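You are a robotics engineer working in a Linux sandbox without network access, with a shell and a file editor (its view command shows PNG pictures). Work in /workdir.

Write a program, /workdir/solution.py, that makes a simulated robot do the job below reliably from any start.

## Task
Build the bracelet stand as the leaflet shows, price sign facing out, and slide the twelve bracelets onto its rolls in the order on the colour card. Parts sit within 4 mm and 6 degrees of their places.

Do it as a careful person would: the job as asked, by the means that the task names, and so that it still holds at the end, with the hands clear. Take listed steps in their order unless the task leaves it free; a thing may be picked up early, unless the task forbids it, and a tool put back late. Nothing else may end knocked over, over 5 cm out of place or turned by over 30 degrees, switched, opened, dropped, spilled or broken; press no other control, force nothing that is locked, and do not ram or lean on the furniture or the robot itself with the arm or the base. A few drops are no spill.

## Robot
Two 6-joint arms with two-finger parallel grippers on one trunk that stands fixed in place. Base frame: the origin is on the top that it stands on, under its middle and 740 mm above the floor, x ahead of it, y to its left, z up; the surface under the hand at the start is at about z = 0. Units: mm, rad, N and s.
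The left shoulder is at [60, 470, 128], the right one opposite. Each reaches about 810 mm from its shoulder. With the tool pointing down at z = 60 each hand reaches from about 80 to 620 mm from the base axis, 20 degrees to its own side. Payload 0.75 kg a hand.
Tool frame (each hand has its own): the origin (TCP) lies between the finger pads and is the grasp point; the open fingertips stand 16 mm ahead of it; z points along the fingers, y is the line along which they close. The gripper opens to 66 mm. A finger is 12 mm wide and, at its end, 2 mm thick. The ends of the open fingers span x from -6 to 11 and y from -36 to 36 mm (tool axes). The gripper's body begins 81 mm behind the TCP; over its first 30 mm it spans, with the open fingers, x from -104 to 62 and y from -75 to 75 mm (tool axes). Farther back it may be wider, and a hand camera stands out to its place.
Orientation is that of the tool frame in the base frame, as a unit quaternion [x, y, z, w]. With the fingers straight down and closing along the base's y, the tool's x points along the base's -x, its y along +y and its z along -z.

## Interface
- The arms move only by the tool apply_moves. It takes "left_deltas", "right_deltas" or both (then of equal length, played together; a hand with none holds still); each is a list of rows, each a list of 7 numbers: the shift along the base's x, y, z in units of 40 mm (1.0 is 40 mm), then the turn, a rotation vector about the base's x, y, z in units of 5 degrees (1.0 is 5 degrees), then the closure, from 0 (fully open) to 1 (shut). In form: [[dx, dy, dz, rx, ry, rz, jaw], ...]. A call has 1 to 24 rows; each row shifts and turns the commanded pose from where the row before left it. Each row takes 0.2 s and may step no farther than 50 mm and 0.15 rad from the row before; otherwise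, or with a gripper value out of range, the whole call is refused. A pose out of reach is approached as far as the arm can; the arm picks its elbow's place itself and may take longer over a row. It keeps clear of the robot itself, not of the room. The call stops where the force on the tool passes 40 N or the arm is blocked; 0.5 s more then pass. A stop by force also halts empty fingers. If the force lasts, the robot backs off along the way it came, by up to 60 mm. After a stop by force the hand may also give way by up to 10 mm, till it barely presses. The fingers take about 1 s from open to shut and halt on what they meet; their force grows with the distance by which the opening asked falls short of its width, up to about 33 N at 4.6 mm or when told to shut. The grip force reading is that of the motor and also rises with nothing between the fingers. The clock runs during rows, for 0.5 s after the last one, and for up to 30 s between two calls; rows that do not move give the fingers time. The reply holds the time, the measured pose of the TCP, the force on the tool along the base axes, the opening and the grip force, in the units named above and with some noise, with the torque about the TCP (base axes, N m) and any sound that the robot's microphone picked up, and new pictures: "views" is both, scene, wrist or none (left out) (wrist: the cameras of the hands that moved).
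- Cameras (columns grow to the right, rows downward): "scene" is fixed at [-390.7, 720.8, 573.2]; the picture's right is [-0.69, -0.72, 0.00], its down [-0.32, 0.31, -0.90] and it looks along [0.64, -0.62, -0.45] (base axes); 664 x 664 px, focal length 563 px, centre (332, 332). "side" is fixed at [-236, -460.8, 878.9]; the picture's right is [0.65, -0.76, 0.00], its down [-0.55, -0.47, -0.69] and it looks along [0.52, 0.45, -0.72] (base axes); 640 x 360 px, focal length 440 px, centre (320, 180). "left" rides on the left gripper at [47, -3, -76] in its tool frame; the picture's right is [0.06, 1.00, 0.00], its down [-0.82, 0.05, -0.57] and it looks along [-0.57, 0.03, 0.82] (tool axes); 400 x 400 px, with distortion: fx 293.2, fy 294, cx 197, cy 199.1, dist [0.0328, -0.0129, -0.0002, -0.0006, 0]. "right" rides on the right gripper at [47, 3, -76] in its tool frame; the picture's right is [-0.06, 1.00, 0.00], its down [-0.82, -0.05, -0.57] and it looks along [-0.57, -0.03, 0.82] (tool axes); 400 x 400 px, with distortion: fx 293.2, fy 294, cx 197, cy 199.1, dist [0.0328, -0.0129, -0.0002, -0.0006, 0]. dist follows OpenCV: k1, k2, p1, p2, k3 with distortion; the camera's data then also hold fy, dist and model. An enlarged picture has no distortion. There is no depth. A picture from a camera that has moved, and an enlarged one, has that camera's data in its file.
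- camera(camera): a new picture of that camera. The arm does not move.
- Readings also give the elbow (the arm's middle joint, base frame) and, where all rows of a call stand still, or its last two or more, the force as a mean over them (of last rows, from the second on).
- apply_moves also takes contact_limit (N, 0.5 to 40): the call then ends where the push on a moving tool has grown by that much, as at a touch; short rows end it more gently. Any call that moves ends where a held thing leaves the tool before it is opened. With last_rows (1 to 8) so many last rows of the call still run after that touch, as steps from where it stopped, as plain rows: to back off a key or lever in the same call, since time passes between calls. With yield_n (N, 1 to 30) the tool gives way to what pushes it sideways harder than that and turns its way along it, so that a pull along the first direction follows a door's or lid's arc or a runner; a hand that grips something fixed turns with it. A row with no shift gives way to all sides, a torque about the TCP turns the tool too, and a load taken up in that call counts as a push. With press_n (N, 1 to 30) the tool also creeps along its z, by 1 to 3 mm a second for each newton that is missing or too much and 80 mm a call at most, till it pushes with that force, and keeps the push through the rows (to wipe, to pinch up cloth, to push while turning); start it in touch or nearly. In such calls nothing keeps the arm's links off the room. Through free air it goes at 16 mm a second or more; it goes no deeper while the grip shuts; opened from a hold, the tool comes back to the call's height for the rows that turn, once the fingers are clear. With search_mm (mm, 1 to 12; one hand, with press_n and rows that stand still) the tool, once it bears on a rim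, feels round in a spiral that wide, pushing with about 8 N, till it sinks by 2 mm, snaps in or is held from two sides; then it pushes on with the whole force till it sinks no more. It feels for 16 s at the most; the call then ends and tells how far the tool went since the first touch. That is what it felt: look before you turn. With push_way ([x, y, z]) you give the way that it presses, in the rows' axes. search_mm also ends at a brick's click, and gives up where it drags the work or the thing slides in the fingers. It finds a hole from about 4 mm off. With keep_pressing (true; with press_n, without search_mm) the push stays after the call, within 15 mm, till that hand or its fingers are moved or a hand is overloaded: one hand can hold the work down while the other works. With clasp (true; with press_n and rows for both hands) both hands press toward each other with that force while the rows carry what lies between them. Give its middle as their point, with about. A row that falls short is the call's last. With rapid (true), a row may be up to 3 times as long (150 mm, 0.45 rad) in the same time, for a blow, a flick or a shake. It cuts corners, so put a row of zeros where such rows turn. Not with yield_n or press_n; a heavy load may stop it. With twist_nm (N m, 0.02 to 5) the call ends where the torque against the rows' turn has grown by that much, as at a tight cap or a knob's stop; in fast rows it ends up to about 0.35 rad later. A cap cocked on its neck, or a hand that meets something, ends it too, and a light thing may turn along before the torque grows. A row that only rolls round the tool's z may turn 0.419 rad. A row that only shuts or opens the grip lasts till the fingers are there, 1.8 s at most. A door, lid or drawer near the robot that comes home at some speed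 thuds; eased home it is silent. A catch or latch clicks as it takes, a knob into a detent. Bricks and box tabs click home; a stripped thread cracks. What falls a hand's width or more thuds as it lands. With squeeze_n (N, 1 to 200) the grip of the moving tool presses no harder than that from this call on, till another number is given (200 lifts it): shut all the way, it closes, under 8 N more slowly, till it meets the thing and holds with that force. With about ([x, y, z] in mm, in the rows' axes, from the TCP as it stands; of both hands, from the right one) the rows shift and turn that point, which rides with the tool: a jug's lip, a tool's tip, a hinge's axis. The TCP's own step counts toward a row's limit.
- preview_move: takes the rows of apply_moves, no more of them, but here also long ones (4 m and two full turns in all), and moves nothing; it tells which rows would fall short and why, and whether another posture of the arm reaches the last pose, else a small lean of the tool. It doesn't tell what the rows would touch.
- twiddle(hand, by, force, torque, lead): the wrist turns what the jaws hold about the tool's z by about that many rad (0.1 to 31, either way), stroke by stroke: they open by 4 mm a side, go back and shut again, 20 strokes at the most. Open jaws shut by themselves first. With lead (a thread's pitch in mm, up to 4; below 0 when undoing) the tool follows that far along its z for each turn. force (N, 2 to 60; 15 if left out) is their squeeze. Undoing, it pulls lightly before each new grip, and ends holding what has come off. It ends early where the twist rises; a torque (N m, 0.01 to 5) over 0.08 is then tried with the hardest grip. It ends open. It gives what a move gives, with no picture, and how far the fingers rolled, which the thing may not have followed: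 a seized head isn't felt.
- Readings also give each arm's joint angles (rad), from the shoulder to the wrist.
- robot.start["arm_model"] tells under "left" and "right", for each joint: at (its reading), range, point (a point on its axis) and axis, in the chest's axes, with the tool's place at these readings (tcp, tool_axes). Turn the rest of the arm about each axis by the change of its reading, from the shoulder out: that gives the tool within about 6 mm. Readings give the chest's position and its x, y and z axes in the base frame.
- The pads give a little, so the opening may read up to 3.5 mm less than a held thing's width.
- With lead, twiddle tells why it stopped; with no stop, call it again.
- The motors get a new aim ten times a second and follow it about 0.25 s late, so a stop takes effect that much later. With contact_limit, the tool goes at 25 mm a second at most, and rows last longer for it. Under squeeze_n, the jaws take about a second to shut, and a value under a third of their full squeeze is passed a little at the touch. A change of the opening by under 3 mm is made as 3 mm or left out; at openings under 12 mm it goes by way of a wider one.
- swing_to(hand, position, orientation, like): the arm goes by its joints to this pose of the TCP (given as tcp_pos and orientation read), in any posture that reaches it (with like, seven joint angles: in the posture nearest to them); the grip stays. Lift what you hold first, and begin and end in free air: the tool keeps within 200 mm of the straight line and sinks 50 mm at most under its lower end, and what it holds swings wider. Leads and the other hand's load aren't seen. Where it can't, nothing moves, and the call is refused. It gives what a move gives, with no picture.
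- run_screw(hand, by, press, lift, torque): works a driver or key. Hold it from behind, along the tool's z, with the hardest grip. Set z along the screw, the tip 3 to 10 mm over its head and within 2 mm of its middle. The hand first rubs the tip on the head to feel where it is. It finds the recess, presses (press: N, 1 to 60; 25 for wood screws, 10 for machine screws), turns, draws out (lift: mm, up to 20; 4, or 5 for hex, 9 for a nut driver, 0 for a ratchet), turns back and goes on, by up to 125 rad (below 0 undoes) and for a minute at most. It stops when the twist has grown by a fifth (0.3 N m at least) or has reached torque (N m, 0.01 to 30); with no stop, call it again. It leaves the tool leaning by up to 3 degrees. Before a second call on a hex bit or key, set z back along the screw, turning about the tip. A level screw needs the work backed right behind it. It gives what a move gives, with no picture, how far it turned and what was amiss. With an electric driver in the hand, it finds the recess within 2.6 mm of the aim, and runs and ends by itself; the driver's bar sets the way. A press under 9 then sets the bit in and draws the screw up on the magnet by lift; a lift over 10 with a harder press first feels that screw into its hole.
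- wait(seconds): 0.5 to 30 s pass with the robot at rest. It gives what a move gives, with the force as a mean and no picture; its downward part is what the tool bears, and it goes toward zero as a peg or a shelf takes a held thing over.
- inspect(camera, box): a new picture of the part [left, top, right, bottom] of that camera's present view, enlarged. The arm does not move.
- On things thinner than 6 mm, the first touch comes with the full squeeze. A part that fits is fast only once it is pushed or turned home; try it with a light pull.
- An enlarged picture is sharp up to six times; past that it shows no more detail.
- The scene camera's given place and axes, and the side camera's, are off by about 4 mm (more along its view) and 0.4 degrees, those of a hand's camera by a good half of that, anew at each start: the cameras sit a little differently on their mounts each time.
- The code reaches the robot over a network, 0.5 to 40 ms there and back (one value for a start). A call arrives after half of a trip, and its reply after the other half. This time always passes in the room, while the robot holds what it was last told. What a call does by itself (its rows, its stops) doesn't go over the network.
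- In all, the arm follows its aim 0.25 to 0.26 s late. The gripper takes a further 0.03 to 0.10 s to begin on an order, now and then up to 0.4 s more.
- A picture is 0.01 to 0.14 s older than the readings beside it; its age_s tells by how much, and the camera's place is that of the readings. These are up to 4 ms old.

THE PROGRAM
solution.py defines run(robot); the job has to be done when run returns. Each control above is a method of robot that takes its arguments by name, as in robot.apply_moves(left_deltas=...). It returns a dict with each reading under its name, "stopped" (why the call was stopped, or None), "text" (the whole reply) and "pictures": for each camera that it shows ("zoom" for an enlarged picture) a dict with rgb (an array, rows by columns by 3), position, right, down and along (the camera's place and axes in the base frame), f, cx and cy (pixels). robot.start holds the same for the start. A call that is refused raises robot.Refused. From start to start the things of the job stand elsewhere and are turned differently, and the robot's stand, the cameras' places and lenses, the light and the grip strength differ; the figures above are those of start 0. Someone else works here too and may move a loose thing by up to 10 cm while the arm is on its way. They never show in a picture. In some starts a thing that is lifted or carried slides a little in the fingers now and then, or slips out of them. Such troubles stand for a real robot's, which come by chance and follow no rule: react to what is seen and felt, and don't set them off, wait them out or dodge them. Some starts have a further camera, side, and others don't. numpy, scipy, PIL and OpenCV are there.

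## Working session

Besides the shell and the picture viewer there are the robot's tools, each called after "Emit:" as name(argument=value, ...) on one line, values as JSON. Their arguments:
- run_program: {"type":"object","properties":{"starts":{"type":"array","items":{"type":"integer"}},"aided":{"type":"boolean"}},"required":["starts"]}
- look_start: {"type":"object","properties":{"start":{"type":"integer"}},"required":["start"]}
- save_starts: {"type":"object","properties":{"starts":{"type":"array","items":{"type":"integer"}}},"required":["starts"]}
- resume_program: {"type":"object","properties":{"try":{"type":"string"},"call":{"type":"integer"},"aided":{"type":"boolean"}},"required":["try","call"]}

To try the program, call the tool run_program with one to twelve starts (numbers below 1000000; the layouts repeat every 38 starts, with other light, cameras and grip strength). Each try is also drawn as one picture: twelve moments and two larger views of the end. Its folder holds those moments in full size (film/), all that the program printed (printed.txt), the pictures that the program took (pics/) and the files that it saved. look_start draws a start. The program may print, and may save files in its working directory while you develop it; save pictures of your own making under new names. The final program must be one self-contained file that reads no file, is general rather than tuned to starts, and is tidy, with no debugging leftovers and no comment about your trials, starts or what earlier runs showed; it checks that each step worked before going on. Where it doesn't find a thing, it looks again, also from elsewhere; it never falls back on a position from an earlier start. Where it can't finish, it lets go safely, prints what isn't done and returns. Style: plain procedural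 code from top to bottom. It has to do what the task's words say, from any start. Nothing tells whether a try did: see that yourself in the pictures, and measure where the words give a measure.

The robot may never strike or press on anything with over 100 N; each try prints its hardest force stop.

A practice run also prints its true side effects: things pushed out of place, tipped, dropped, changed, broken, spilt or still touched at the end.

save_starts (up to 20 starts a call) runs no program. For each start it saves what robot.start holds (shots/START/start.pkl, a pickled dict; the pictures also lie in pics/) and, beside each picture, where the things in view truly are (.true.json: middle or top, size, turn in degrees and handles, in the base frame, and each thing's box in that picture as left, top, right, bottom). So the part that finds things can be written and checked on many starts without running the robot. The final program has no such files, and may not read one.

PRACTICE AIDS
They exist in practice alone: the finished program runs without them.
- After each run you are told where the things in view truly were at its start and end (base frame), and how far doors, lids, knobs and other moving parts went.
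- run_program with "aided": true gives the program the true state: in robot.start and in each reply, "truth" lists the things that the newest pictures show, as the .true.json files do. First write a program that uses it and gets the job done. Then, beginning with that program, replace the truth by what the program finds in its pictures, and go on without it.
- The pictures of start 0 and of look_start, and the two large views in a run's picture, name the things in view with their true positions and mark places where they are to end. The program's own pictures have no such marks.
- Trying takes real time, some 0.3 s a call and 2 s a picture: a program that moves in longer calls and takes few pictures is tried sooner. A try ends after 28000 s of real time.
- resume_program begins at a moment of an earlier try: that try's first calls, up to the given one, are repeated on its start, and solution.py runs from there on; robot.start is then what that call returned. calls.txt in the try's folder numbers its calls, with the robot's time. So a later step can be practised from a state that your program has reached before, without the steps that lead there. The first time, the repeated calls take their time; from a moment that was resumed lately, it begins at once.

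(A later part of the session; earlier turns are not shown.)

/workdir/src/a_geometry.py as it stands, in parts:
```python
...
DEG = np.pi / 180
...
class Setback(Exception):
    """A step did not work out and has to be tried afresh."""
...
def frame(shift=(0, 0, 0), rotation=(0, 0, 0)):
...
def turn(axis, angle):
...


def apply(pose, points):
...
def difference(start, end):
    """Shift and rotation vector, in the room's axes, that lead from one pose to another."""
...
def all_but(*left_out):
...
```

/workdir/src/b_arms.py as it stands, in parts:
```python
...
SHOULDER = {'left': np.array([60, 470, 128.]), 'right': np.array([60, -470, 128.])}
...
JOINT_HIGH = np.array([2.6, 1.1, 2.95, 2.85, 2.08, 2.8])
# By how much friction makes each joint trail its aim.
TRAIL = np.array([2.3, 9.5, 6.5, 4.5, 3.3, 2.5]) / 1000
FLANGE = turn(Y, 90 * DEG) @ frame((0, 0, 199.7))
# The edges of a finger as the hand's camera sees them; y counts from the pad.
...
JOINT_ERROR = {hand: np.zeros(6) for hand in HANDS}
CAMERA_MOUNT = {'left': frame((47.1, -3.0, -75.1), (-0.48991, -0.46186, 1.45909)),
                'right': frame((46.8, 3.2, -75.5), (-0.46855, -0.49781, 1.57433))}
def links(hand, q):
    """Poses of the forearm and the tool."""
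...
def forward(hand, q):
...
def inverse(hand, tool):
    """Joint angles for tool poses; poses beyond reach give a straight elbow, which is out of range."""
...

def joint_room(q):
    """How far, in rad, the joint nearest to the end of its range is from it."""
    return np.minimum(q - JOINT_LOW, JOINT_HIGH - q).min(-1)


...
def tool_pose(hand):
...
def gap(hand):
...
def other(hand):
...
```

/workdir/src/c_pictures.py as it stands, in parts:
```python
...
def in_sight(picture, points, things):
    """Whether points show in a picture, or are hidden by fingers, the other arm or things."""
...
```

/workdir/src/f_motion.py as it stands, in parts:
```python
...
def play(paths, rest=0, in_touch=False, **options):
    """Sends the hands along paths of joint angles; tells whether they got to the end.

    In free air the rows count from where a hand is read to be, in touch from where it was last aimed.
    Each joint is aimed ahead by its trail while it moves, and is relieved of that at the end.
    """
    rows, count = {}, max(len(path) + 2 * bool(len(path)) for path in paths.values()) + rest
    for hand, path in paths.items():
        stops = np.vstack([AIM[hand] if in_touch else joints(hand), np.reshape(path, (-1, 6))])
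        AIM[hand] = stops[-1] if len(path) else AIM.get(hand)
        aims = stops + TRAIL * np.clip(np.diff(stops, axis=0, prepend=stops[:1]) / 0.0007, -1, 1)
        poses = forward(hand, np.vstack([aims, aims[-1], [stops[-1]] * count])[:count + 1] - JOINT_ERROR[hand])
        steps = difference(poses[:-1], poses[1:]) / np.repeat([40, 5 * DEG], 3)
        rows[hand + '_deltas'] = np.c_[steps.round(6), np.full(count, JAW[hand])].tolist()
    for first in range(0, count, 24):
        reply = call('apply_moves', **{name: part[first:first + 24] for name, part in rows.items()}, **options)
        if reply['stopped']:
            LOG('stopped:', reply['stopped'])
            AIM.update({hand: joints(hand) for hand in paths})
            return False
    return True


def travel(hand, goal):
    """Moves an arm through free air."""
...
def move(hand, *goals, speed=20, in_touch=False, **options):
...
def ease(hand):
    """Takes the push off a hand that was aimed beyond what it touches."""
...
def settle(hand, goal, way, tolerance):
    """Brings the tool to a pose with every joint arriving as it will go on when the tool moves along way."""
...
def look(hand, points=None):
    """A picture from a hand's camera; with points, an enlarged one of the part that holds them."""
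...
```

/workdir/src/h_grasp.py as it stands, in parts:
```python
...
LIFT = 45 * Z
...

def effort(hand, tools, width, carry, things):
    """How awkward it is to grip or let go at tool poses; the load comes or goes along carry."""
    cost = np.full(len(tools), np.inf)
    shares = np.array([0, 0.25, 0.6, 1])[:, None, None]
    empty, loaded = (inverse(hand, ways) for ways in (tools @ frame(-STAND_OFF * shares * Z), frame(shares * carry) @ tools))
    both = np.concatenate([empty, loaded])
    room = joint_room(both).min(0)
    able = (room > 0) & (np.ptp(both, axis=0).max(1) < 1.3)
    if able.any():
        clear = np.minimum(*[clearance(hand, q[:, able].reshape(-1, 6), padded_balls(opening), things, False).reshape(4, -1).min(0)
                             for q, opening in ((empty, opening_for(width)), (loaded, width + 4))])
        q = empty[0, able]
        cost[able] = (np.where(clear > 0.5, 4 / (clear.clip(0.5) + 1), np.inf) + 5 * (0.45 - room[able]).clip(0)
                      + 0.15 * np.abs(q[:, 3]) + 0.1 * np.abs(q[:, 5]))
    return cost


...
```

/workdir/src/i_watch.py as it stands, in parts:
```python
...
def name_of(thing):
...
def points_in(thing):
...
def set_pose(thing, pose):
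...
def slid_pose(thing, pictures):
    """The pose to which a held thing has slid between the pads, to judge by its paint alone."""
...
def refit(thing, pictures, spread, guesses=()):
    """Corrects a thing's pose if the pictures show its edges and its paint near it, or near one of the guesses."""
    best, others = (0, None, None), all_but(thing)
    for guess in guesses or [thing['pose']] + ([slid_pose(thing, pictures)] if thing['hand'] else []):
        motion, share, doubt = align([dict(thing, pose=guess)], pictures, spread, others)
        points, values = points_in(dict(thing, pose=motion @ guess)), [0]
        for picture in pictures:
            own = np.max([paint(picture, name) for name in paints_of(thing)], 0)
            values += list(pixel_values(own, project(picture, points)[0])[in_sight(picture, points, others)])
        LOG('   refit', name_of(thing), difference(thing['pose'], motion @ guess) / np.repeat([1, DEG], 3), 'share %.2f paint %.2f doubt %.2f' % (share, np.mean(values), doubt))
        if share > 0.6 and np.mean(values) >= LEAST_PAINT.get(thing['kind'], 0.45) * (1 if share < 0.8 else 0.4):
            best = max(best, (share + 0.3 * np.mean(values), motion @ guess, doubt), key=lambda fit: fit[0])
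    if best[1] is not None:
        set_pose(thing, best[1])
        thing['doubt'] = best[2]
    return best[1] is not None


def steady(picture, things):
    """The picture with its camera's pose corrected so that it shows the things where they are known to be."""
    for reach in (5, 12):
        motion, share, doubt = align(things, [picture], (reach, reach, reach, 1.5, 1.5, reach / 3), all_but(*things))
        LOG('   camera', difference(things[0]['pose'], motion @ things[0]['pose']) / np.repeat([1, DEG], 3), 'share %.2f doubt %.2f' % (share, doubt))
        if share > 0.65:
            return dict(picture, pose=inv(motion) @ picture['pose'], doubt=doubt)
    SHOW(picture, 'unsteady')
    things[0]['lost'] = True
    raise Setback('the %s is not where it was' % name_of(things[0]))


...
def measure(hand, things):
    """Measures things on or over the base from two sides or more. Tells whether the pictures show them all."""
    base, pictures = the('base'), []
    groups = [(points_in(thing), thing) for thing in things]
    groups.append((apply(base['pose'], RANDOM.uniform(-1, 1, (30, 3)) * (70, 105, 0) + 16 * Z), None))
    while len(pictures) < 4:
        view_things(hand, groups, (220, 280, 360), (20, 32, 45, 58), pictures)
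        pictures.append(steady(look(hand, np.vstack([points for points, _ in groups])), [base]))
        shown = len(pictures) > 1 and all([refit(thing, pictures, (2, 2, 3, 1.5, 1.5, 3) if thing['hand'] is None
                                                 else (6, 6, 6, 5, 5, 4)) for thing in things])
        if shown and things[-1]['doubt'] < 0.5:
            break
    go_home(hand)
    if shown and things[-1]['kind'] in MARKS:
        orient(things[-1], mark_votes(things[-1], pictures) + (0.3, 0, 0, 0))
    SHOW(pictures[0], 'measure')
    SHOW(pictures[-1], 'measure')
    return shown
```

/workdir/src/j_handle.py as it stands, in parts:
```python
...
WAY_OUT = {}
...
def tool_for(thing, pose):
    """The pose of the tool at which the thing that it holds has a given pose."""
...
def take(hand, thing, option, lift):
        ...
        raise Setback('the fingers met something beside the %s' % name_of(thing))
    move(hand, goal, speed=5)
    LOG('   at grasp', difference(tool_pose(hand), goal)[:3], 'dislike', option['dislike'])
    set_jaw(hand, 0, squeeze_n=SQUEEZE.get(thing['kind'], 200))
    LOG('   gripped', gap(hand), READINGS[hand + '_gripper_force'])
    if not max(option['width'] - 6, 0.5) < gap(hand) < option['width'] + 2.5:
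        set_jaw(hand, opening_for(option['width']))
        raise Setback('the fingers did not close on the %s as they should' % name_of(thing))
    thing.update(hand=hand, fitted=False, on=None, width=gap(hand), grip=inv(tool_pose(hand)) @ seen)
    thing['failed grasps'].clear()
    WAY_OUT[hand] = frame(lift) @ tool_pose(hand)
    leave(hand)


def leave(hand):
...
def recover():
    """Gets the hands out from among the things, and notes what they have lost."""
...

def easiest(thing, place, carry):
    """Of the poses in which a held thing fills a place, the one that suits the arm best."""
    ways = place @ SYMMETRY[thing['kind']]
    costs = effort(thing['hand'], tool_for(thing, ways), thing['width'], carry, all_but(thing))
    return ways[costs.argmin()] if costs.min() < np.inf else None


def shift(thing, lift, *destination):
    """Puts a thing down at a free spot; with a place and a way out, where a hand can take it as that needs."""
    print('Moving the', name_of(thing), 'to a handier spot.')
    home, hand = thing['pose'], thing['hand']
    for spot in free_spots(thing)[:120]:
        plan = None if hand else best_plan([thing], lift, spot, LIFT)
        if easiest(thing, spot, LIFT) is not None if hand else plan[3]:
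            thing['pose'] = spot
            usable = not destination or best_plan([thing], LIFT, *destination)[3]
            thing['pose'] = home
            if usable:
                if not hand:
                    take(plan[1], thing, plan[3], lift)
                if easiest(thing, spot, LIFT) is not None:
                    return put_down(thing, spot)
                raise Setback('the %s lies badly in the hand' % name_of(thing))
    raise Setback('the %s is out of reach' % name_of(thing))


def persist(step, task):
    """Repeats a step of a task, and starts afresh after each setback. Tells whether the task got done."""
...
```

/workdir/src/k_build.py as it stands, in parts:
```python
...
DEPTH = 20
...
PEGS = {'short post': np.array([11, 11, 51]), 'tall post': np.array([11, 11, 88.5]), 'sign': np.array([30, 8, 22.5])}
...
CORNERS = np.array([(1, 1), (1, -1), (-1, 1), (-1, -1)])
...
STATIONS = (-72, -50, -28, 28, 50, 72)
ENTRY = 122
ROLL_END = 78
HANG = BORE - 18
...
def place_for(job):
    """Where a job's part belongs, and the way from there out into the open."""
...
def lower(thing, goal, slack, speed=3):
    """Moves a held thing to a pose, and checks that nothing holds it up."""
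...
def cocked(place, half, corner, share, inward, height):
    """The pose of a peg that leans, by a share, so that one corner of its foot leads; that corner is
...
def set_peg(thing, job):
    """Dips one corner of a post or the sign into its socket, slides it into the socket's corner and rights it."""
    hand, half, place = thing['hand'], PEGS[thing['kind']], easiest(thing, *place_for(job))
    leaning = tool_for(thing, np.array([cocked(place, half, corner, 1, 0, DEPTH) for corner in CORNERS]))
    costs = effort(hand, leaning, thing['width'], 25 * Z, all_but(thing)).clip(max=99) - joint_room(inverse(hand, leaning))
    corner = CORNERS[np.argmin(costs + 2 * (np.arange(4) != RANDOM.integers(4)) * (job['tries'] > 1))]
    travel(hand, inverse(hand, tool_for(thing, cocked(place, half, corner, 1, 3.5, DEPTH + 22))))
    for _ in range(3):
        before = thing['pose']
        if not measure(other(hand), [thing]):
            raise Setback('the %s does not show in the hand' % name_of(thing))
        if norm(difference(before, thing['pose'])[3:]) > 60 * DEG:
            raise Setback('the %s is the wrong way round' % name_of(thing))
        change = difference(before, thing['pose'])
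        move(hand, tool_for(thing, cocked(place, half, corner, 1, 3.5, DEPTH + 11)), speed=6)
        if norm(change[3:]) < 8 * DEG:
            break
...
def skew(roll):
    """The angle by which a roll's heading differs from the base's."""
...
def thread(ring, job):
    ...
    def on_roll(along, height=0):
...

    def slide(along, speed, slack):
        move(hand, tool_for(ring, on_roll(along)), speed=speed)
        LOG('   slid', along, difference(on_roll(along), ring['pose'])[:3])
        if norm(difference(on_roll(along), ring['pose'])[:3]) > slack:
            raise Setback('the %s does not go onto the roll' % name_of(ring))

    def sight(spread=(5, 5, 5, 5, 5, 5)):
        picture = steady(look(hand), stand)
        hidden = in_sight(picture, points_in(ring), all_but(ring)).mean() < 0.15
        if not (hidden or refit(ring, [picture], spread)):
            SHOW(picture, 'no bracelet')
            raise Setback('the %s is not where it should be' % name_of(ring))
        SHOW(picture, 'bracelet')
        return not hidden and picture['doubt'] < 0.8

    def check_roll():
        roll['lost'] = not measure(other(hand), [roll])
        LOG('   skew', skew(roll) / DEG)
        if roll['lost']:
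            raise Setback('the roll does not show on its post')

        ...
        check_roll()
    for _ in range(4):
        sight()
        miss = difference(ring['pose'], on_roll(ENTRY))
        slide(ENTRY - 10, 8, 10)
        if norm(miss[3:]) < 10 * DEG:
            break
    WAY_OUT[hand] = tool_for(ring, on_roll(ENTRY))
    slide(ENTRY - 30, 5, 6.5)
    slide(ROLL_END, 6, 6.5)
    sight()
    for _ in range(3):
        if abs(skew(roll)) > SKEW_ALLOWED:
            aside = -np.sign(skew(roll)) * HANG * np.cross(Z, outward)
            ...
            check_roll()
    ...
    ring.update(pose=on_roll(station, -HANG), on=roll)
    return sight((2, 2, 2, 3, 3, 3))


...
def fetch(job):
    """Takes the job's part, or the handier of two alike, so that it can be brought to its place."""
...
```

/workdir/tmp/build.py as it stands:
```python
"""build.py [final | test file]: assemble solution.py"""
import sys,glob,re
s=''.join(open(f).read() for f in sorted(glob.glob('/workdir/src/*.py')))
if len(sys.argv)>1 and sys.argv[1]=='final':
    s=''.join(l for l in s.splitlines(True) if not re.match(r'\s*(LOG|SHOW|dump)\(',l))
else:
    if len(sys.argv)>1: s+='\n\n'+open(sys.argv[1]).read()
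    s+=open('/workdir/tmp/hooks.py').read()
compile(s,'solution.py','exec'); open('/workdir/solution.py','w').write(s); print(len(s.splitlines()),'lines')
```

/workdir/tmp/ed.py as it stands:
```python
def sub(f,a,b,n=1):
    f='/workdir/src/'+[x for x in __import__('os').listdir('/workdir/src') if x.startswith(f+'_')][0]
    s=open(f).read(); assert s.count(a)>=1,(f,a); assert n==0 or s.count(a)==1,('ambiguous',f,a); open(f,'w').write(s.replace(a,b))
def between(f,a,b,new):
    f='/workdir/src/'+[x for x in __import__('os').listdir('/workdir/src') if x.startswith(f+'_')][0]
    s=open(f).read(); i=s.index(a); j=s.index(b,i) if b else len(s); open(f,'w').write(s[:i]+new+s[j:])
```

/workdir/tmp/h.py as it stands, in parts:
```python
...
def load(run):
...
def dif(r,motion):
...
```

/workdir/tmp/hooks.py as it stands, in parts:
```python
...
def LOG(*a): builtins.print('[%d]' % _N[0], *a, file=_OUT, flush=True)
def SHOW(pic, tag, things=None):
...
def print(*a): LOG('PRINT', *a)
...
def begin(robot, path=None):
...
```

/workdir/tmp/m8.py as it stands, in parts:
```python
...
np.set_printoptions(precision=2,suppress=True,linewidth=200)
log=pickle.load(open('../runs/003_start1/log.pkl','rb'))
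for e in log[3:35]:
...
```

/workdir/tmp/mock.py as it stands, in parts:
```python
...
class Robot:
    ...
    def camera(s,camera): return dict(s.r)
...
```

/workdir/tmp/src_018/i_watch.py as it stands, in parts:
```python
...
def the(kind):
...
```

```bash
cd /workdir/tmp; cat > t31.py <<'E'
from h import *
D={}
for run in ['026_start%d'%n for n in (1,2,3,4,5,6,7,17)]:
    R=pickle.load(open(glob.glob(f'/workdir/runs/{run}/aligns.pkl')[0],'rb'))
    prev=None;k=0
    for r in R:
        t=r['things'][0]
        if t['kind']=='bracelet' and t.get('hand') and len(r['pictures'])==1:
            v=inv(r['pictures'][0]['pose'])@r['res'][0]@t['pose']
            if prev is not None and r['N']-prev[0]<25 and prev[2]==t['colour']:
                k+=1
                d=v[:3,3]-prev[1][:3,3]; ang=np.degrees(np.arccos(min(1,abs(v[:3,0]@prev[1][:3,0]))))
                d0=dif(r,r['res'][0])
                D.setdefault(min(k,3),[]).append([abs(d@v[:3,0]),norm(np.cross(d,v[:3,0])),ang,abs(d0[:3]@t['pose'][:3,0]),norm(np.cross(d0[:3],t['pose'][:3,0])),r['res'][1],r['res'][2]])
            else: k=0
            prev=(r['N'],v,t['colour'])
for k in sorted(D):
    A=np.array(D[k]); print(k,len(A)); print(np.percentile(A,[10,50,90,98],axis=0))
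E
python3 t31.py
```

```text
1 104
[[0.06 0.05 0.13 0.14 0.25 0.76 0.15]
 [0.23 0.24 0.47 0.74 0.8  0.9  0.17]
 [0.95 1.48 1.53 2.39 2.56 0.96 0.28]
 [1.53 2.48 4.79 4.44 4.07 0.98 0.37]]
2 74
[[ 0.06  0.05  0.14  0.12  0.27  0.78  0.16]
 [ 0.3   0.19  0.49  0.67  0.73  0.91  0.2 ]
 [ 1.03  1.58  3.24  2.17  2.42  0.97  0.29]
 [ 2.06  3.43 38.64  3.72  3.06  0.99  0.43]]
3 43
[[ 0.05  0.09  0.16  0.08  0.33  0.72  0.15]
 [ 0.39  0.63  1.19  0.56  1.27  0.91  0.21]
 [ 1.85  3.52 13.44  2.22  3.89  0.95  0.37]
 [ 3.17  5.04 81.73  6.35  6.32  0.96  0.64]]
```

```bash
cd /workdir/tmp; cat t30.py; cat t18.py | head -60
```

```text
from t19 import *
for run in sys.argv[1:]:
  A=track(run)
  for hand in HANDS:
    T=[t for t in A if t['hand']==hand and not t['stopped'] and not {'set_peg','lower','tow','set_jaw','put_down'}&set(t['who']) and t['q1'][2]>.6 and np.abs(t['cmd'][-1]-t['cmd'][-2]).max()<.03]
    T=prep(T[-170:]); import io,contextlib
    with contextlib.redirect_stdout(io.StringIO()): v,q,c,f,tau,Q0,Q1=fit(T,hand)
    e=difference(forward(hand,q),forward(hand,Q1))[:,:3]
    print(run[4:],hand[0],'m',v[6:9].round(1),'comp',v[10:14].round(0),'f0',v[15:21].round(1),'f1',v[22:26].round(1),'tool err',np.percentile(norm(e,axis=1),[50,90]).round(1))
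from h import *
def track(run):
    M=pickle.load(open(glob.glob(f'/workdir/runs/{run}*/motion.pkl')[0],'rb')); out=[]; cmd={}
    for m in M:
        if m['control']!='apply_moves': continue
        for hd in HANDS:
            if hd+'_deltas' not in m['args']: continue
            P=cmd.get(hd,forward(hd,m['before'][hd])); path=[P]
            for row in np.array(m['args'][hd+'_deltas']):
                P=motion_about(P[:3,3],row[:6]*np.repeat([40,5*DEG],3))@P; path.append(P)
            cmd[hd]=P if not m['stopped'] else forward(hd,m['after'][hd]); out.append(dict(m,hand=hd,cmd=inverse(hd,np.array(path)),q0=m['before'][hd],q1=m['after'][hd]))
    return out
if __name__=='__main__':
    T=[t for t in track(sys.argv[1]) if t['hand']==sys.argv[2]]
    for t in T[int(sys.argv[3]):int(sys.argv[4])]:
        print(t['N'],t['who'][-3:][0][:6].ljust(6),t['who'][-2][:6].ljust(6),len(t['cmd']),'dq',np.int32(1000*(t['q1']-t['q0'])),'e',np.int32(1000*(t['cmd'][-1]-t['q1'])),'q',t['q1'][[1,2,4]].round(1))
```

```bash
cd /workdir/tmp; cat t19.py
```

```text
from t18 import *
def grav(hand,q):
    """joint torques (per unit) of masses at the elbow, the wrist and 100 mm along tool x, z"""
    def heights(q):
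        fore,tool=links(hand,q); wrist=tool@inv(FLANGE)
        return np.stack([fore[...,2,3]/300,wrist[...,2,3]/300,tool[...,2,0],tool[...,2,2]],-1)
    h0=heights(q); return np.stack([(heights(q+1e-4*np.eye(6)[j])-h0)/1e-4 for j in range(6)],-2)
def prep(T):
    for t in T: t['P']=forward(t['hand'],t['cmd'])
    return T
def fit(T,hand,verbose=True):
    K=max(len(t['cmd']) for t in T)
    P=np.array([np.concatenate([t['P'],[t['P'][-1]]*(K-len(t['P']))]) if len(t['P'])<K else t['P'] for t in T]); Q0=np.array([t['q0'] for t in T]); Q1=np.array([t['q1'] for t in T])
    G=grav(hand,inverse(hand,P))
    def model(v):
        off=v[:6]; m=np.r_[v[6],1,v[7:9]]; comp=v[9:15]; f0=v[15:21]; f1=v[21:27]
        PP=P.copy(); PP[...,:3,3]+=off[:3]; PP[...,:3,:3]=P[...,:3,:3]@frame(rotation=off[3:]/1000)[:3,:3]
        U=inverse(hand,PP); tau=G@m; c=U-comp*tau/1000; f=(f0+f1*np.abs(tau))/1000; q=Q0.copy()
        for k in range(1,K): q=np.clip(q,c[:,k]-f[:,k],c[:,k]+f[:,k])
        return q,c[:,-1],f[:,-1],tau[:,-1]
    v0=np.r_[np.zeros(6),.5,0,.2,np.zeros(6),TRAIL*1000,np.zeros(6)]
    r=least_squares(lambda v:np.r_[((model(v)[0]-Q1)*1000).ravel(),.02*(v-v0)],v0,loss='soft_l1',max_nfev=40)
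    v=r.x; q,c,f,tau=model(v)
    print(hand,len(T),'off',v[:6],'m',v[6:9],'\n comp',v[9:15],'\n f0',v[15:21],'\n f1',v[21:27],'\n rms',np.sqrt((((q-Q1)*1000)**2).mean(0)),'med',np.median(abs(q-Q1)*1000,0))
    return v,q,c,f,tau,Q0,Q1
if __name__=='__main__':
    A=track(sys.argv[1])
    for hand in HANDS:
        T=prep([t for t in A if t['hand']==hand and 'set_peg' not in t['who'] and t['q1'][2]>.7 and t['who'][-1]=='play' and np.abs(t['cmd'][-1]-t['cmd'][-2]).max()<.03]); v,q,c,f,tau,Q0,Q1=fit(T,hand)
        if hand=='left':
            for t,a,b,ff,x in list(zip(T,q,c,f,Q1))[10:45]: print(t['N'],t['who'][-2][:6].ljust(6),'dq',np.int32(1000*(t['q1']-t['q0'])),'c-q',np.int32(np.round(1000*(b-x))),'err',np.int32(np.round(1000*(x-a))))
```

```bash
cd /workdir/tmp; cat > ed1.py <<'E'
from ed import *
sub('b','''# By how much friction makes each joint trail its aim.
TRAIL = np.array([2.3, 9.5, 6.5, 4.5, 3.3, 2.5]) / 1000
''','''# By how much friction makes each joint trail its aim; what load adds to that, and how far load makes it sag.
TRAIL = np.array([2.5, 2, 6.5, 3.8, 3.6, 2.8]) / 1000
TRAIL_UNDER_LOAD = np.array([0, 6.5, 0, 0, 0, 0]) / 1000
SAG = np.array([0, 10, 8, 0, 0, 0]) / 1000
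''')
sub('b','''def joint_room(q):''','''def loads(hand, q):
    """The leverage of the arm's weight on shoulder and elbow, in forearm lengths."""
    outward = turn(Z, q[:, 0])[:, :3, 0]
    elbow, tip = (((pose[:, :3, 3] - SHOULDER[hand]) * outward).sum(1) / 300 for pose in links(hand, q))
    on_elbow = 0.55 * np.sin(q[:, 1] + q[:, 2]) + 0.45 * (tip - elbow)
    return np.outer(on_elbow + 1.4 * elbow, np.eye(6)[1]) + np.outer(on_elbow, np.eye(6)[2])


def joint_room(q):''')
sub('f','''        aims = stops + TRAIL * np.clip(np.diff(stops, axis=0, prepend=stops[:1]) / 0.0007, -1, 1)
        poses = forward(hand, np.vstack([aims, aims[-1], [stops[-1]] * count])[:count + 1] - JOINT_ERROR[hand])
''','''        load, moving = loads(hand, stops), np.clip(np.diff(stops, axis=0, prepend=stops[:1]) / 0.0007, -1, 1)
        stops = stops - SAG * load - JOINT_ERROR[hand]
        aims = stops + (TRAIL + TRAIL_UNDER_LOAD * np.abs(load)) * moving
        poses = forward(hand, np.vstack([aims, aims[-1], [stops[-1]] * count])[:count + 1])
''')
sub('f','''    Each joint is aimed ahead by its trail while it moves, and is relieved of that at the end.
''','''    Each joint is aimed against its sag, and ahead by its trail for as long as it moves.
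''')
# refit
sub('i','''    for guess in guesses or [thing['pose']] + ([slid_pose(thing, pictures)] if thing['hand'] else []):
''','''    for guess in guesses or [thing['pose']]:
''')
sub('i','''            best = max(best, (share + 0.3 * np.mean(values), motion @ guess, doubt), key=lambda fit: fit[0])
''','''            score = share + 0.3 * np.mean(values) + 0.04 * (guess is thing['pose'])
            best = max(best, (score, motion @ guess, doubt), key=lambda fit: fit[0])
''')
sub('i','''def steady(picture, things):''','''def refit_held(thing, pictures):
    return refit(thing, pictures, (6, 6, 6, 5, 5, 4), [thing['pose'], slid_pose(thing, pictures)])


def steady(picture, things):''')
sub('i','''        shown = len(pictures) > 1 and all([refit(thing, pictures, (2, 2, 3, 1.5, 1.5, 3) if thing['hand'] is None
                                                 else (6, 6, 6, 5, 5, 4)) for thing in things])
''','''        shown = len(pictures) > 1 and all([refit_held(thing, pictures) if thing['hand']
                                           else refit(thing, pictures, (2, 2, 3, 1.5, 1.5, 3)) for thing in things])
''')
sub('j','''    thing['failed grasps'].clear()
''','''    thing['in view'] = inv(CAMERA_MOUNT[hand]) @ thing['grip']
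    thing['failed grasps'].clear()
''')
between('k','''    def sight(spread''','''    def check_roll''','''    def sight(*spreads):
        """Measures the bracelet against the stand with the hand's own camera. Tells whether it shows."""
        picture = steady(look(hand), stand)
        if ring['hand']:
            set_pose(ring, picture['pose'] @ ring['in view'])
        shown = (in_sight(picture, points_in(ring), all_but(ring)).mean() > 0.15
                 and (any(refit(ring, [picture], np.repeat(spread, 3)) for spread in spreads)
                      or len(spreads) == 1 and ring['hand'] and refit_held(ring, [picture])))
        ring['in view'] = inv(picture['pose']) @ ring['pose']
        SHOW(picture, 'bracelet' if shown else 'no bracelet')
        return shown and picture['doubt'] < 0.8

''')
E
python3 ed1.py; cd ..; grep -h "slid\|hung" runs/026_start17/out.txt | head -40; grep -n "==" runs/026_start17/out.txt; ls runs/026_start17/*.pkl runs/026_start2/*.pkl
```

```text
[185]    slid 112 [ 0.18 -0.77 -1.5 ]
[186]    slid 92 [ 0.26 -0.64 -0.29]
[187]    slid 78 [-0.96  1.45  0.98]
[189]    slid 38 [ 0.01 -0.5  -3.37]
[191]    hung [-0.8  -0.01 -4.42]
[208]    slid 112 [ 1.8  -0.51 -5.68]
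[209]    slid 92 [0.4  0.04 0.19]
[210]    slid 78 [-0.61  1.6   1.09]
[212]    slid 38 [ 0.85 -0.95  5.74]
[214]    hung [ 0.77 -0.63 -5.37]
[232]    slid 112 [ 0.54 -2.24 -0.73]
[233]    slid 92 [-0.44  1.56 -0.75]
[234]    slid 78 [-0.61  2.3  -0.46]
[236]    slid 60 [ 0.74 -0.05 -0.44]
[238]    hung [-0.92 -0.87 -3.15]
[239]    hung [ 0.53 -0.98 -4.24]
[283]    slid 112 [ 2.03  0.57 -7.86]
[284]    slid 92 [-0.6  -0.73 -3.08]
[285]    slid 78 [ 1.45 -0.22  3.56]
[287]    slid 60 [-0.97 -0.99  2.25]
[289]    hung [ 0.27  2.88 -3.49]
[290]    hung [-0.78  0.81 -0.24]
[309]    slid 112 [-1.63 -1.15 -1.02]
[310]    slid 92 [0.13 0.63 1.78]
[311]    slid 78 [0.01 0.73 0.17]
[313]    hung [-0.08 -0.19 -3.52]
[340]    slid 112 [ -2.84   1.89 -16.08]
[373]    slid 112 [  0.17  -0.68 -10.38]
[388]    slid 112 [-0.56 -1.5  -7.18]
[389]    slid 92 [ 0.13  0.75 -0.87]
[390]    slid 78 [1.28 2.15 0.63]
[392]    hung [-0.72 -2.25  2.48]
[393]    hung [-0.3   1.89 -1.21]
[394]    hung [ 0.69 -0.62 -5.08]
[427]    slid 112 [ 0.63  0.63 -5.25]
[428]    slid 92 [-0.08 -0.63  0.59]
[429]    slid 78 [-1.05  1.11  1.71]
[431]    hung [ 1.41 -1.77 -3.58]
[525]    slid 112 [-0.94  0.36  0.03]
[526]    slid 92 [-3.08  1.5  -1.17]
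218:[94] == short post 
245:[128] == roll 
282:[169] == yellow bracelet -28
308:[194] == red bracelet 28
335:[217] == orange bracelet -50
361:[242] == green bracelet 50
395:[293] == teal bracelet -72
416:[316] == purple bracelet 72
514:[434] == tall post 
541:[469] == roll 
576:[511] == green bracelet -28
602:[535] == yellow bracelet 28
628:[561] == purple bracelet -50
655:[586] == teal bracelet 50
682:[609] == red bracelet -72
757:[691] == orange bracelet 72
876:[819] == sign 
runs/026_start17/aligns.pkl
runs/026_start17/motion.pkl
runs/026_start17/s128.pkl
runs/026_start17/s169.pkl
runs/026_start17/s194.pkl
runs/026_start17/s217.pkl
runs/026_start17/s242.pkl
runs/026_start17/s293.pkl
runs/026_start17/s316.pkl
runs/026_start17/s434.pkl
runs/026_start17/s469.pkl
runs/026_start17/s511.pkl
runs/026_start17/s535.pkl
runs/026_start17/s56.pkl
runs/026_start17/s561.pkl
runs/026_start17/s586.pkl
runs/026_start17/s609.pkl
runs/026_start17/s691.pkl
runs/026_start17/s819.pkl
runs/026_start17/s882.pkl
runs/026_start17/s94.pkl
runs/026_start17/state.pkl
runs/026_start2/aligns.pkl
runs/026_start2/motion.pkl
runs/026_start2/s124.pkl
runs/026_start2/s204.pkl
runs/026_start2/s247.pkl
runs/026_start2/s300.pkl
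runs/026_start2/s325.pkl
runs/026_start2/s478.pkl
runs/026_start2/s504.pkl
runs/026_start2/s581.pkl
runs/026_start2/s59.pkl
runs/026_start2/s612.pkl
runs/026_start2/s667.pkl
runs/026_start2/s802.pkl
runs/026_start2/s826.pkl
runs/026_start2/s851.pkl
runs/026_start2/s921.pkl
runs/026_start2/s944.pkl
runs/026_start2/s967.pkl
runs/026_start2/s996.pkl
runs/026_start2/state.pkl
```

```bash
cd /workdir/tmp; cat > ed2.py <<'E'
from ed import *
sub('j','''    thing['in view'] = inv(CAMERA_MOUNT[hand]) @ thing['grip']
''','')
sub('j','''width=gap(hand), grip=inv(tool_pose(hand)) @ seen)''','''width=gap(hand), grip=inv(tool_pose(hand)) @ seen, eye=CAMERA_MOUNT[hand])''')
between('k','''    def slide(along''','''    def check_roll''','''    def slide(start, end):
        for along in np.linspace(start, end, int((start - end) / 15) + 2)[1:]:
            move(hand, tool_for(ring, on_roll(along)), speed=6)
            LOG('   slid', along, difference(on_roll(along), ring['pose'])[:3])
            if norm(difference(on_roll(along), ring['pose'])[:3]) > HANG:
                raise Setback('the %s does not go onto the roll' % name_of(ring))

    def sight(*spreads):
        """Measures the bracelet against the stand with the hand's own camera. Tells whether both show well."""
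        picture = steady(look(hand), stand)
        if ring['hand']:
            set_pose(ring, picture['pose'] @ inv(ring['eye']) @ ring['grip'])
            ring['eye'] = inv(tool_pose(hand)) @ picture['pose']
        in_view = in_sight(picture, points_in(ring), all_but(ring)).mean() > 0.15
        shown = in_view and any(refit(ring, [picture], np.full(6, spread)) for spread in spreads)
        SHOW(picture, 'bracelet' if shown else 'no bracelet')
        return shown and picture['doubt'] < 0.8

''')
between('k','''    for _ in range(4):
        sight()''','''    for _ in range(3):
        if abs(skew''','''    for _ in range(4):
        if not sight(5) and not measure(other(hand), [ring]):
            raise Setback('the %s does not show in the hand' % name_of(ring))
        miss = difference(ring['pose'], on_roll(ENTRY))
        move(hand, tool_for(ring, on_roll(ENTRY - 4)), speed=8)
        if norm(miss[3:]) < 10 * DEG:
            break
    WAY_OUT[hand] = tool_for(ring, on_roll(ENTRY))
    settle(hand, tool_for(ring, on_roll(ENTRY - 10)), -outward, 3)
    slide(ENTRY - 10, ROLL_END)
    sight(2, 5)
''')
sub('k','''            WAY_OUT[hand] = tool_for(ring, on_roll(ENTRY))
            sight()
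    if station < max(STATIONS):
        slide(station + 10, 8, 7)
        sight()
''','''            WAY_OUT[hand] = tool_for(ring, on_roll(ENTRY))
            sight(2, 5)
    if station < max(STATIONS):
        slide(ROLL_END, station + 8)
        sight(2, 5)
''')
sub('k','''    return sight((2, 2, 2, 3, 3, 3))''','''    return sight(2.5)''')
# lenient effort once a thing is held
sub('h','''def effort(hand, tools, width, carry, things):
    """How awkward it is to grip or let go at tool poses; the load comes or goes along carry."""''','''def effort(hand, tools, width, carry, things, leeway=0):
    """How awkward it is to grip or let go at tool poses; the load comes or goes along carry.

    A leeway of 1 uses up the margins that a plan keeps for a thing that lies a little off in the hand.
    """''')
sub('h','''    able = (room > 0) &''','''    able = (room > -0.08 * leeway) &''')
sub('h','''np.where(clear > 0.5, 4''','''np.where(clear > 0.5 - 2 * leeway, 4''')
sub('j','''thing['width'], carry, all_but(thing))
    return ways''','''thing['width'], carry, all_but(thing), leeway=1)
    return ways''')
sub('k','''thing['width'], 25 * Z, all_but(thing)).clip''','''thing['width'], 25 * Z, all_but(thing), leeway=1).clip''')
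E
python3 ed2.py; cat > e10.py <<'E'
def run(robot):
    jobs = begin(robot, '/workdir/runs/026_start17/s169.pkl')
    for job in jobs[2:8]:
        LOG('==', name_of(job), job.get('station', ''))
        persist(advance, job)
        base = the('base')['pose']; T = [t for t in TRUTH.get('now', []) if 'base' in t['name']]
        LOG('MEASURED', apply(inv(base), [job['part']['pose'][:3, 3]])[0], 'roll', apply(inv(base), [job['on']['part']['pose'][:3, 3]])[0], skew(job['on']['part']) / DEG)
        if T:
            B = frame(T[0]['centre']) @ turn(Z, T[0]['yaw'] * DEG)
            for t in TRUTH['now']:
                p = apply(inv(B), [t['centre']])[0]
                if abs(p[0]) < 100 and abs(p[1]) < 100 and p[2] > 50: LOG('   TRUE', t['name'], p, round(t['yaw'] - T[0]['yaw'], 1), t.get('tilt'))
E
cd ..; python3 tmp/build.py tmp/e10.py; head -3 runs/026_start17/calls.txt; grep -n "^169\|^170" runs/026_start17/calls.txt | cut -c1-150
```

```text
2019 lines
1 1.6 s apply_moves
2 5.4 s apply_moves
3 5.4 s camera
169:169 406.8 s apply_moves
170:170 410.3 s apply_moves
```

```bash
cd /workdir/tmp; cat > ed3.py <<'E'
from ed import *
sub('j','def easiest(thing, place, carry):','def easiest(thing, place, carry, leeway=1):')
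sub('j','all_but(thing), leeway=1)','all_but(thing), leeway)')
sub('j','if easiest(thing, spot, LIFT) is not None if hand else plan[3]:','if easiest(thing, spot, LIFT, leeway=0) is not None if hand else plan[3]:')
E
python3 ed3.py; cd ..; python3 tmp/build.py tmp/e10.py
```

```text
2019 lines
```

Emit:
resume_program(try="026_start17", call=169, aided=true)

```text
start 17: the program ran to its end; ended at 835 s after 220 calls; force stops 0; side effects: none; picture: runs/027_start17/film.png
truly, at the start (base frame, mm): weighted stand base middle [389.0, -83.0, 15.0], turned 23.0 degrees; short oak post middle [462.0, 101.0, 57.0], turned -90.0 degrees; velvet roll middle [403.0, -335.0, 21.0], turned -94.0 degrees; studded bracelet middle [479.0, 272.0, 10.0], turned -21.0 degrees; studded bracelet middle [98.0, 210.0, 28.0], turned -113.0 degrees; studded bracelet middle [564.0, 42.0, 10.0], turned -165.0 degrees; studded bracelet middle [313.0, -350.0, 32.0], turned -89.0 degrees; studded bracelet middle [349.0, -535.0, 10.0], turned -13.0 degrees; studded bracelet middle [554.0, -66.0, 10.0], turned -118.0 degrees; tall oak post middle [463.0, 165.0, 95.0], turned -90.0 degrees; velvet roll middle [468.0, -343.0, 21.0], turned -89.0 degrees; studded bracelet middle [395.0, 280.0, 10.0], turned -81.0 degrees; studded bracelet middle [356.0, 368.0, 10.0], turned -157.0 degrees; studded bracelet middle [187.0, -66.0, 10.0], turned -116.0 degrees; studded bracelet middle [118.0, -288.0, 10.0], turned -110.0 degrees; studded bracelet middle [212.0, -221.0, 10.0], turned -152.0 degrees
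truly, at the end (base frame, mm): weighted stand base middle [357.0, -70.0, 15.0], turned 36.0 degrees; short oak post middle [378.0, -98.0, 61.0], turned -144.0 degrees; velvet roll middle [378.0, -99.0, 116.0], turned -144.0 degrees; studded bracelet middle [479.0, 272.0, 10.0], turned -21.0 degrees; studded bracelet middle [98.0, 210.0, 28.0], turned -113.0 degrees; studded bracelet middle [564.0, 42.0, 10.0], turned -165.0 degrees; studded bracelet middle [401.0, -82.0, 109.0], turned -144.0 degrees; studded bracelet middle [418.0, -69.0, 109.0], turned -144.0 degrees; studded bracelet middle [554.0, -66.0, 10.0], turned -118.0 degrees; tall oak post middle [463.0, 165.0, 95.0], turned -90.0 degrees; velvet roll middle [468.0, -343.0, 21.0], turned -89.0 degrees; studded bracelet middle [395.0, 280.0, 10.0], turned -81.0 degrees; studded bracelet middle [436.0, -56.0, 109.0], turned 36.0 degrees; studded bracelet middle [187.0, -66.0, 10.0], turned -116.0 degrees; studded bracelet middle [354.0, -116.0, 109.0], turned -144.0 degrees; studded bracelet middle [321.0, -141.0, 109.0], turned -144.0 degrees
```

```bash
cd /workdir; grep -h "==\|slid\|hung\|settle\|PRINT\|MEAS\|off by\|real" runs/027_start17/out.txt | cut -c1-100 | awk '{$1=""; printf "%s |", $0; if (/MEAS/) print ""}' | sed 's/  */ /g'; grep TRUE runs/027_start17/out.txt | tail -8
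```

```text
 == yellow bracelet -28 | settle [-0.8 -1.8 0.2] [0.5 0. 0.3] | slid 100.66666666666667 [0.18 1.39 0.56] | slid 89.33333333333333 [ 0.88 -2.01 -0.99] | slid 78.0 [-1.91 -0.14 -0.49] | slid 64.0 [ 0.62 -1.34 0.4 ] | slid 50.0 [0.77 2.32 0.85] | slid 36.0 [-0.24 -1.04 -0.96] | hung [-0.53 -0.54 -2.52] | off by 1.6 mm 1.1 deg | MEASURED [-29.95 -35.43 94.15] roll [ -0.32 -35.62 101.73] -0.37967811238403537 |
 == red bracelet 28 | settle [-0.1 -0.7 -0.3] [ 0.1 0.1 -0.3] | slid 100.66666666666667 [ 0.76 -0.89 0.13] | slid 89.33333333333333 [ 0.76 -0.29 0.66] | slid 78.0 [-0.97 0.45 1.88] | slid 64.0 [ 0.64 0.82 -0.48] | slid 50.0 [ 0.41 -0.98 -0.98] | slid 36.0 [ 0.1 -1.31 0.72] | hung [-1.29 0.82 -5.27] | off by 0.8 mm 1.8 deg | MEASURED [ 28.41 -35.28 94.25] roll [ -0.32 -35.62 101.73] -0.37967811238403537 |
 == orange bracelet -50 | settle [ 0.1 -1.4 -2.6] [-0.5 -0.1 0.4] | settle [ 0.3 -0.2 1.4] [ 0. 0.1 -0.4] | slid 100.66666666666667 [-0.03 -2.34 0.61] | slid 89.33333333333333 [ 0.24 1.29 -0.4 ] | slid 78.0 [-0.71 -0.6 0.33] | slid 68.0 [ 0.27 -0.15 2.12] | slid 58.0 [ 0.93 0.19 -0.55] | hung [-0.27 0.2 -4.51] | off by 1.0 mm 1.7 deg | MEASURED [-49.3 -35.52 94.31] roll [ -0.32 -35.62 101.73] -0.37967811238403537 |
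 == green bracelet 50 | PRINT Moving the green bracelet to a handier spot. | off by 306.5 mm 87.2 deg | settle [-0.2 -1. -1.4] [0.1 0.1 0.1] | slid 100.66666666666667 [1.31 0.68 0.79] | slid 89.33333333333333 [-0.2 0.1 0.79] | slid 78.0 [-0.06 0.19 0.32] | slid 68.0 [ 0.43 -1.48 -2. ] | slid 58.0 [0.61 0.81 0.45] | hung [-1.31 0.36 -4.58] | hung [-1.01 -0.34 -4.79] | hung [-0.26 0.18 -3.87] | off by 0.2 mm 2.4 deg | MEASURED [ 49.86 -35.61 94.78] roll [ -0.32 -35.62 101.73] -0.37967811238403537 |
 == teal bracelet -72 | settle [ 0.5 -0.8 1. ] [0.2 0. 0.1] | slid 100.66666666666667 [-0.36 -1.64 -1.09] | slid 89.33333333333333 [0.07 0.5 2.09] | slid 78.0 [-0.29 1.27 -1.97] | hung [ 0.28 1.87 -3.74] | hung [ 1.33 -0.31 -2.91] | hung [-0.97 -0.63 -4.72] | hung [ 0.75 -0.49 -4.27] | off by 1.1 mm 0.6 deg | MEASURED [-71.23 -35.58 93.99] roll [ -0.32 -35.62 101.73] -0.37967811238403537 |
 == purple bracelet 72 | settle [ 1.3 -1.4 -0.3] [-0.2 -0.1 -0.2] | slid 100.66666666666667 [ 0.43 1.27 -3.1 ] | slid 89.33333333333333 [ 0.74 -0. 2.25] | slid 78.0 [-2.09 -0.25 -1.32] | hung [ 1.21 0.91 -2.94] | hung [-0.33 0.62 -7.06] | off by 1.0 mm 1.2 deg | MEASURED [ 72.11 -34.02 95.01] roll [ -0.37 -34.91 101.75] 0.3956794222729209 |
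 real time 266 cpu 20 |[354]    TRUE studded bracelet [-29.47 -35.45  94.  ] -180.0 34
[354]    TRUE studded bracelet [-70.86 -36.28  94.  ] -180.0 105
[389]    TRUE velvet roll [ -0.06 -35.8  101.  ] -180.0 0
[389]    TRUE studded bracelet [ 28.54 -35.57  94.  ] -180.0 1
[389]    TRUE studded bracelet [ 49.94 -35.05  94.  ] -180.0 149
[389]    TRUE studded bracelet [ 72.14 -35.11  94.  ] 0.0 12
[389]    TRUE studded bracelet [-29.47 -35.45  94.  ] -180.0 34
[389]    TRUE studded bracelet [-70.86 -36.28  94.  ] -180.0 105
```

```bash
cd /workdir; for n in 1 3 4 6 7 17; do echo "## $n"; awk '/== tall post/{f=1;next} /\] ==/{f=0} f' runs/026_start$n/out.txt | grep "dip\|lower\|PRINT\|at grasp" | cut -c1-110 | sed 's/  */ /g' | head -9; done
```

```text
## 1
[327] at grasp [-2.18 0.67 -0.94] dislike 0.0
[345] dip [ 3.76 2.91 5.85 -0.25 -0.62 0.32] [-2.6, 2.8, -1.5]
[346] dip [ 2.1 1.17 7.17 -0.48 -0.61 0.08] [1.8, -1.3, 0.8]
[347] dip [-4.33 -5.64 14. -1.17 -0.35 0.18] [-6.5, 4.7, 0.9]
[347] PRINT Trying again: the tall post does not go in
[362] dip [-4.64 -3.37 3.41 -0.37 0.23 -0.54] [-0.5, -0.4, 1.1]
[363] dip [-9.12 -6.7 0.15 -0.01 0.61 -0.97] [-9.0, 4.4, -1.3]
[364] dip [ 1.03 2.63 -6.43 0.41 0.15 -0.47] [3.0, -3.0, -1.9]
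[365] lower [ 1.13 1.86 -4.51 0.39 0.37 0.25] [8.1, -7.1, -0.5]
## 3
[315] at grasp [-2.29 0.32 -1.12] dislike 0.0
[329] dip [ 3.87 3.92 3.31 0.16 -0.73 0.18] [4.8, -1.5, -1.1]
[330] dip [ 9.76 9.74 2.32 0.01 -0.75 0.49] [6.6, 0.2, -1.1]
[331] dip [-4.22 -5.76 13.83 -1.27 -0.55 0.43] [-2.6, 0.2, 2.5]
[331] PRINT Trying again: the tall post does not go in
[345] dip [-3.35 -3.77 1.6 -0.27 0.28 -0.48] [1.7, -1.0, 2.4]
[346] dip [ 1.41 0.87 -5.29 0.26 0.26 -0.28] [2.3, -1.7, -1.1]
[347] lower [ 0.97 1.25 -3.07 0.15 -0.13 -0.08] [9.2, -4.1, -0.4]
[348] lower [ 0.54 1.84 1.82 0.12 0.04 -0.15] [2.5, -0.1, -1.8]
## 4
[402] at grasp [0.04 0.25 1.62] dislike 0.0
[416] dip [-6.04 -3.94 3.56 -0.51 0.34 -0.36] [-2.7, 2.2, 1.5]
[417] dip [-10.47 -4.59 0.98 -0.34 0.57 -0.65] [-3.7, 4.0, -0.9]
[418] dip [ 3.55 -0.09 0.72 -0.14 -0.27 -0.09] [1.1, -2.5, 0.6]
[419] lower [ 1.67 0.62 -0.63 -0.07 -0.01 0.28] [2.3, -3.6, 0.5]
[420] lower [0.43 1.17 1.34 0.06 0.02 0.06] [1.9, -0.2, -0.6]
## 6
[378] at grasp [ 0.43 0.4 -0.16] dislike 0.375
[391] dip [ 2.98 3.33 4.06 0.19 -0.71 0.37] [-1.2, 1.7, -2.4]
[392] dip [ 5.95 3.61 5.18 -0.1 -1.19 0.35] [0.9, 1.3, 0.8]
[393] dip [-5.19 -5.16 13.09 -1.13 0.04 0.45] [-0.5, -0.2, 3.2]
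[393] PRINT Trying again: the tall post does not go in
[412] dip [ 4.12 4.26 2. -0.11 -0.27 0.51] [1.5, 0.5, 0.6]
[413] dip [-2.49 -0.45 3.14 -0.25 -0.29 0.33] [3.5, -2.6, 0.0]
[414] lower [-1.6 -1. -1.37 0.41 0.24 -0.14] [-4.9, 2.8, -1.9]
[415] lower [-0.93 -1.48 0.83 -0.2 0.38 -0.04] [1.0, -0.6, 0.0]
## 7
[313] at grasp [1.68 1.91 0. ] dislike 0.375
[329] dip [-4.31 -3.76 5.07 0.43 -0.21 -0.65] [-7.4, 4.9, -1.2]
[330] dip [-10.14 -8.04 4.15 0.27 0.03 -1.12] [-8.9, 5.9, -1.4]
[331] dip [ 2.6 0. 11.66 -0.53 -0.02 0.47] [7.7, -6.0, 6.4]
[331] PRINT Trying again: the tall post does not go in
[348] dip [ 2.54 -0.87 0.51 -0.31 -0.23 -0. ] [5.5, -4.7, -0.4]
[349] dip [0.02 1.73 1.9 0.27 0.25 0.22] [-8.0, 8.7, -2.3]
[350] lower [ 0.08 0.2 -2.25 0.15 0.15 -0.12] [-2.2, 3.7, 0.1]
[351] lower [-0.18 -0.82 3.16 -0.06 -0.08 -0.21] [-3.2, 3.4, -0.1]
## 17
[443] at grasp [ 0.29 0.21 -0.98] dislike 0.375
[457] dip [ 5.61 0.57 1.29 -0.36 -0.79 -0.35] [3.8, -3.0, -1.7]
[458] dip [-0.66 0.4 1.09 -0.27 0.02 -0.17] [-3.1, 5.1, -2.5]
[459] lower [-0.83 0.23 1.66 -0.12 -0.16 -0.28] [0.9, -1.3, 0.9]
[460] lower [-0.41 -0.27 1.24 0.01 -0.04 -0.22] [0.8, -1.6, 5.0]
```

```bash
cd /workdir/tmp; cat > e11.py <<'E'
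VAR = {
 'B': [(1, 3.5, 4.5, 0), (1, 1, 5, 1), (1, -1.5, 5.5, -1), (1, -3, 6, 1), (0.8, -3, 7, -1), (0.55, -3, 8, 1), (0.3, -2, 9, -1), (0, 0, 12, 0)],
 'C': [(1, 3.5, 2.5, 0), (1, -3, 2.5, 0), (0.6, -3, 6, 1), (0.3, -2, 8, -1), (0, 0, 12, 0)],
 'D': [(0.6, 2.5, 3.5, 0), (0.6, 0.5, 4, 1), (0.6, -1.5, 4.5, -1), (0.6, -3, 5, 1), (0.45, -3, 6, -1), (0.3, -3, 7, 1), (0.15, -2, 9, -1), (0, 0, 12, 0)],
}
def attempt(thing, job, corner, name):
    stages = VAR[name]; s0, i0 = stages[0][:2]
    hand, half, place = thing['hand'], PEGS[thing['kind']], easiest(thing, *place_for(job))
    leaning = tool_for(thing, cocked(place, half, corner, s0, 0, DEPTH))[None]
    if effort(hand, leaning, thing['width'], 25 * Z, all_but(thing), leeway=1)[0] == np.inf:
        LOG('RESULT', name, corner, 'infeasible'); return
    travel(hand, inverse(hand, tool_for(thing, cocked(place, half, corner, s0, i0, DEPTH + 22))))
    for n in range(3):
        before = thing['pose']
        if not measure(other(hand), [thing]): raise Setback('no show')
        change = difference(before, thing['pose'])
        if n == 0: LOG('RESULT   changed', change / np.repeat([1, DEG], 3))
        move(hand, tool_for(thing, cocked(place, half, corner, s0, i0, DEPTH + 11)), speed=6)
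        if norm(change[3:]) < 8 * DEG: break
    WAY_OUT[hand] = frame(15 * Z) @ tool_pose(hand)
    settle(hand, tool_for(thing, cocked(place, half, corner, s0, i0, DEPTH + 3)), -Z, 1.5)
    log = []
    for part in (stages[:len(stages) // 2], stages[len(stages) // 2:]):
        goals = [cocked(place, half, corner, share, inward, DEPTH - dip) @ turn(Z, wiggle * 0.7 / half[0]) for share, inward, dip, wiggle in part]
        move(hand, *[tool_for(thing, goal) for goal in goals], speed=2.5, in_touch=True)
        d = difference(goals[-1], thing['pose'])[:3] @ place[:3, :3] * np.r_[corner, 1]; log.append(d.round(1))
    ok = thing['pose'][2, 3] - place[2, 3] < DEPTH - 3.5
    LOG('RESULT', name, corner, 'OK' if ok else 'FAIL', *log, 'tool z in place', (tool_pose(hand)[:3, 2] @ place[:3, :3]).round(1))
    if ok:
        WAY_OUT[hand] = tool_for(thing, frame(LIFT) @ place)
        for height, slack in ((6, 7),): lower(thing, frame(height * Z) @ place, slack)
    else: ease(hand)
    leave(hand)
def run(robot):
    jobs = begin(robot, '/workdir/runs/RUN/sCALL.pkl'); job = jobs[8]
    fetch(job)
    for rep in range(REPS):
        for corner in CORNERS:
            for name in VAR:
                try: attempt(job['part'], job, corner, name)
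                except Setback as s:
                    LOG('RESULT setback', s); recover()
                    if not job['part']['hand']: return
E
ls ../runs/026_start{1,3,7}/s*.pkl | tr '\n' ' ' | sed 's/..\/runs\///g'; grep "== tall" ../runs/026_start{1,3,6,7}/out.txt
```

```text
026_start1/s139.pkl 026_start1/s189.pkl 026_start1/s215.pkl 026_start1/s239.pkl 026_start1/s264.pkl 026_start1/s286.pkl 026_start1/s316.pkl 026_start1/s374.pkl 026_start1/s421.pkl 026_start1/s444.pkl 026_start1/s468.pkl 026_start1/s493.pkl 026_start1/s517.pkl 026_start1/s575.pkl 026_start1/s58.pkl 026_start1/s605.pkl 026_start1/s649.pkl 026_start1/s92.pkl 026_start1/state.pkl 026_start3/s135.pkl 026_start3/s158.pkl 026_start3/s183.pkl 026_start3/s207.pkl 026_start3/s231.pkl 026_start3/s253.pkl 026_start3/s305.pkl 026_start3/s358.pkl 026_start3/s436.pkl 026_start3/s458.pkl 026_start3/s483.pkl 026_start3/s509.pkl 026_start3/s555.pkl 026_start3/s59.pkl 026_start3/s602.pkl 026_start3/s668.pkl 026_start3/s707.pkl 026_start3/s91.pkl 026_start3/state.pkl 026_start7/s136.pkl 026_start7/s160.pkl 026_start7/s187.pkl 026_start7/s226.pkl 026_start7/s249.pkl 026_start7/s271.pkl 026_start7/s302.pkl 026_start7/s360.pkl 026_start7/s405.pkl 026_start7/s444.pkl 026_start7/s468.pkl 026_start7/s493.pkl 026_start7/s516.pkl 026_start7/s540.pkl 026_start7/s59.pkl 026_start7/s631.pkl 026_start7/s696.pkl 026_start7/s94.pkl 026_start7/state.pkl ../runs/026_start1/out.txt:[316] == tall post 
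../runs/026_start3/out.txt:[305] == tall post 
../runs/026_start6/out.txt:[368] == tall post 
../runs/026_start7/out.txt:[302] == tall post 
```

```bash
cd /workdir; sed 's/RUN/026_start3/; s/CALL/305/; s/REPS/2/' tmp/e11.py > tmp/e11a.py; python3 tmp/build.py tmp/e11a.py
```

```text
2050 lines
```

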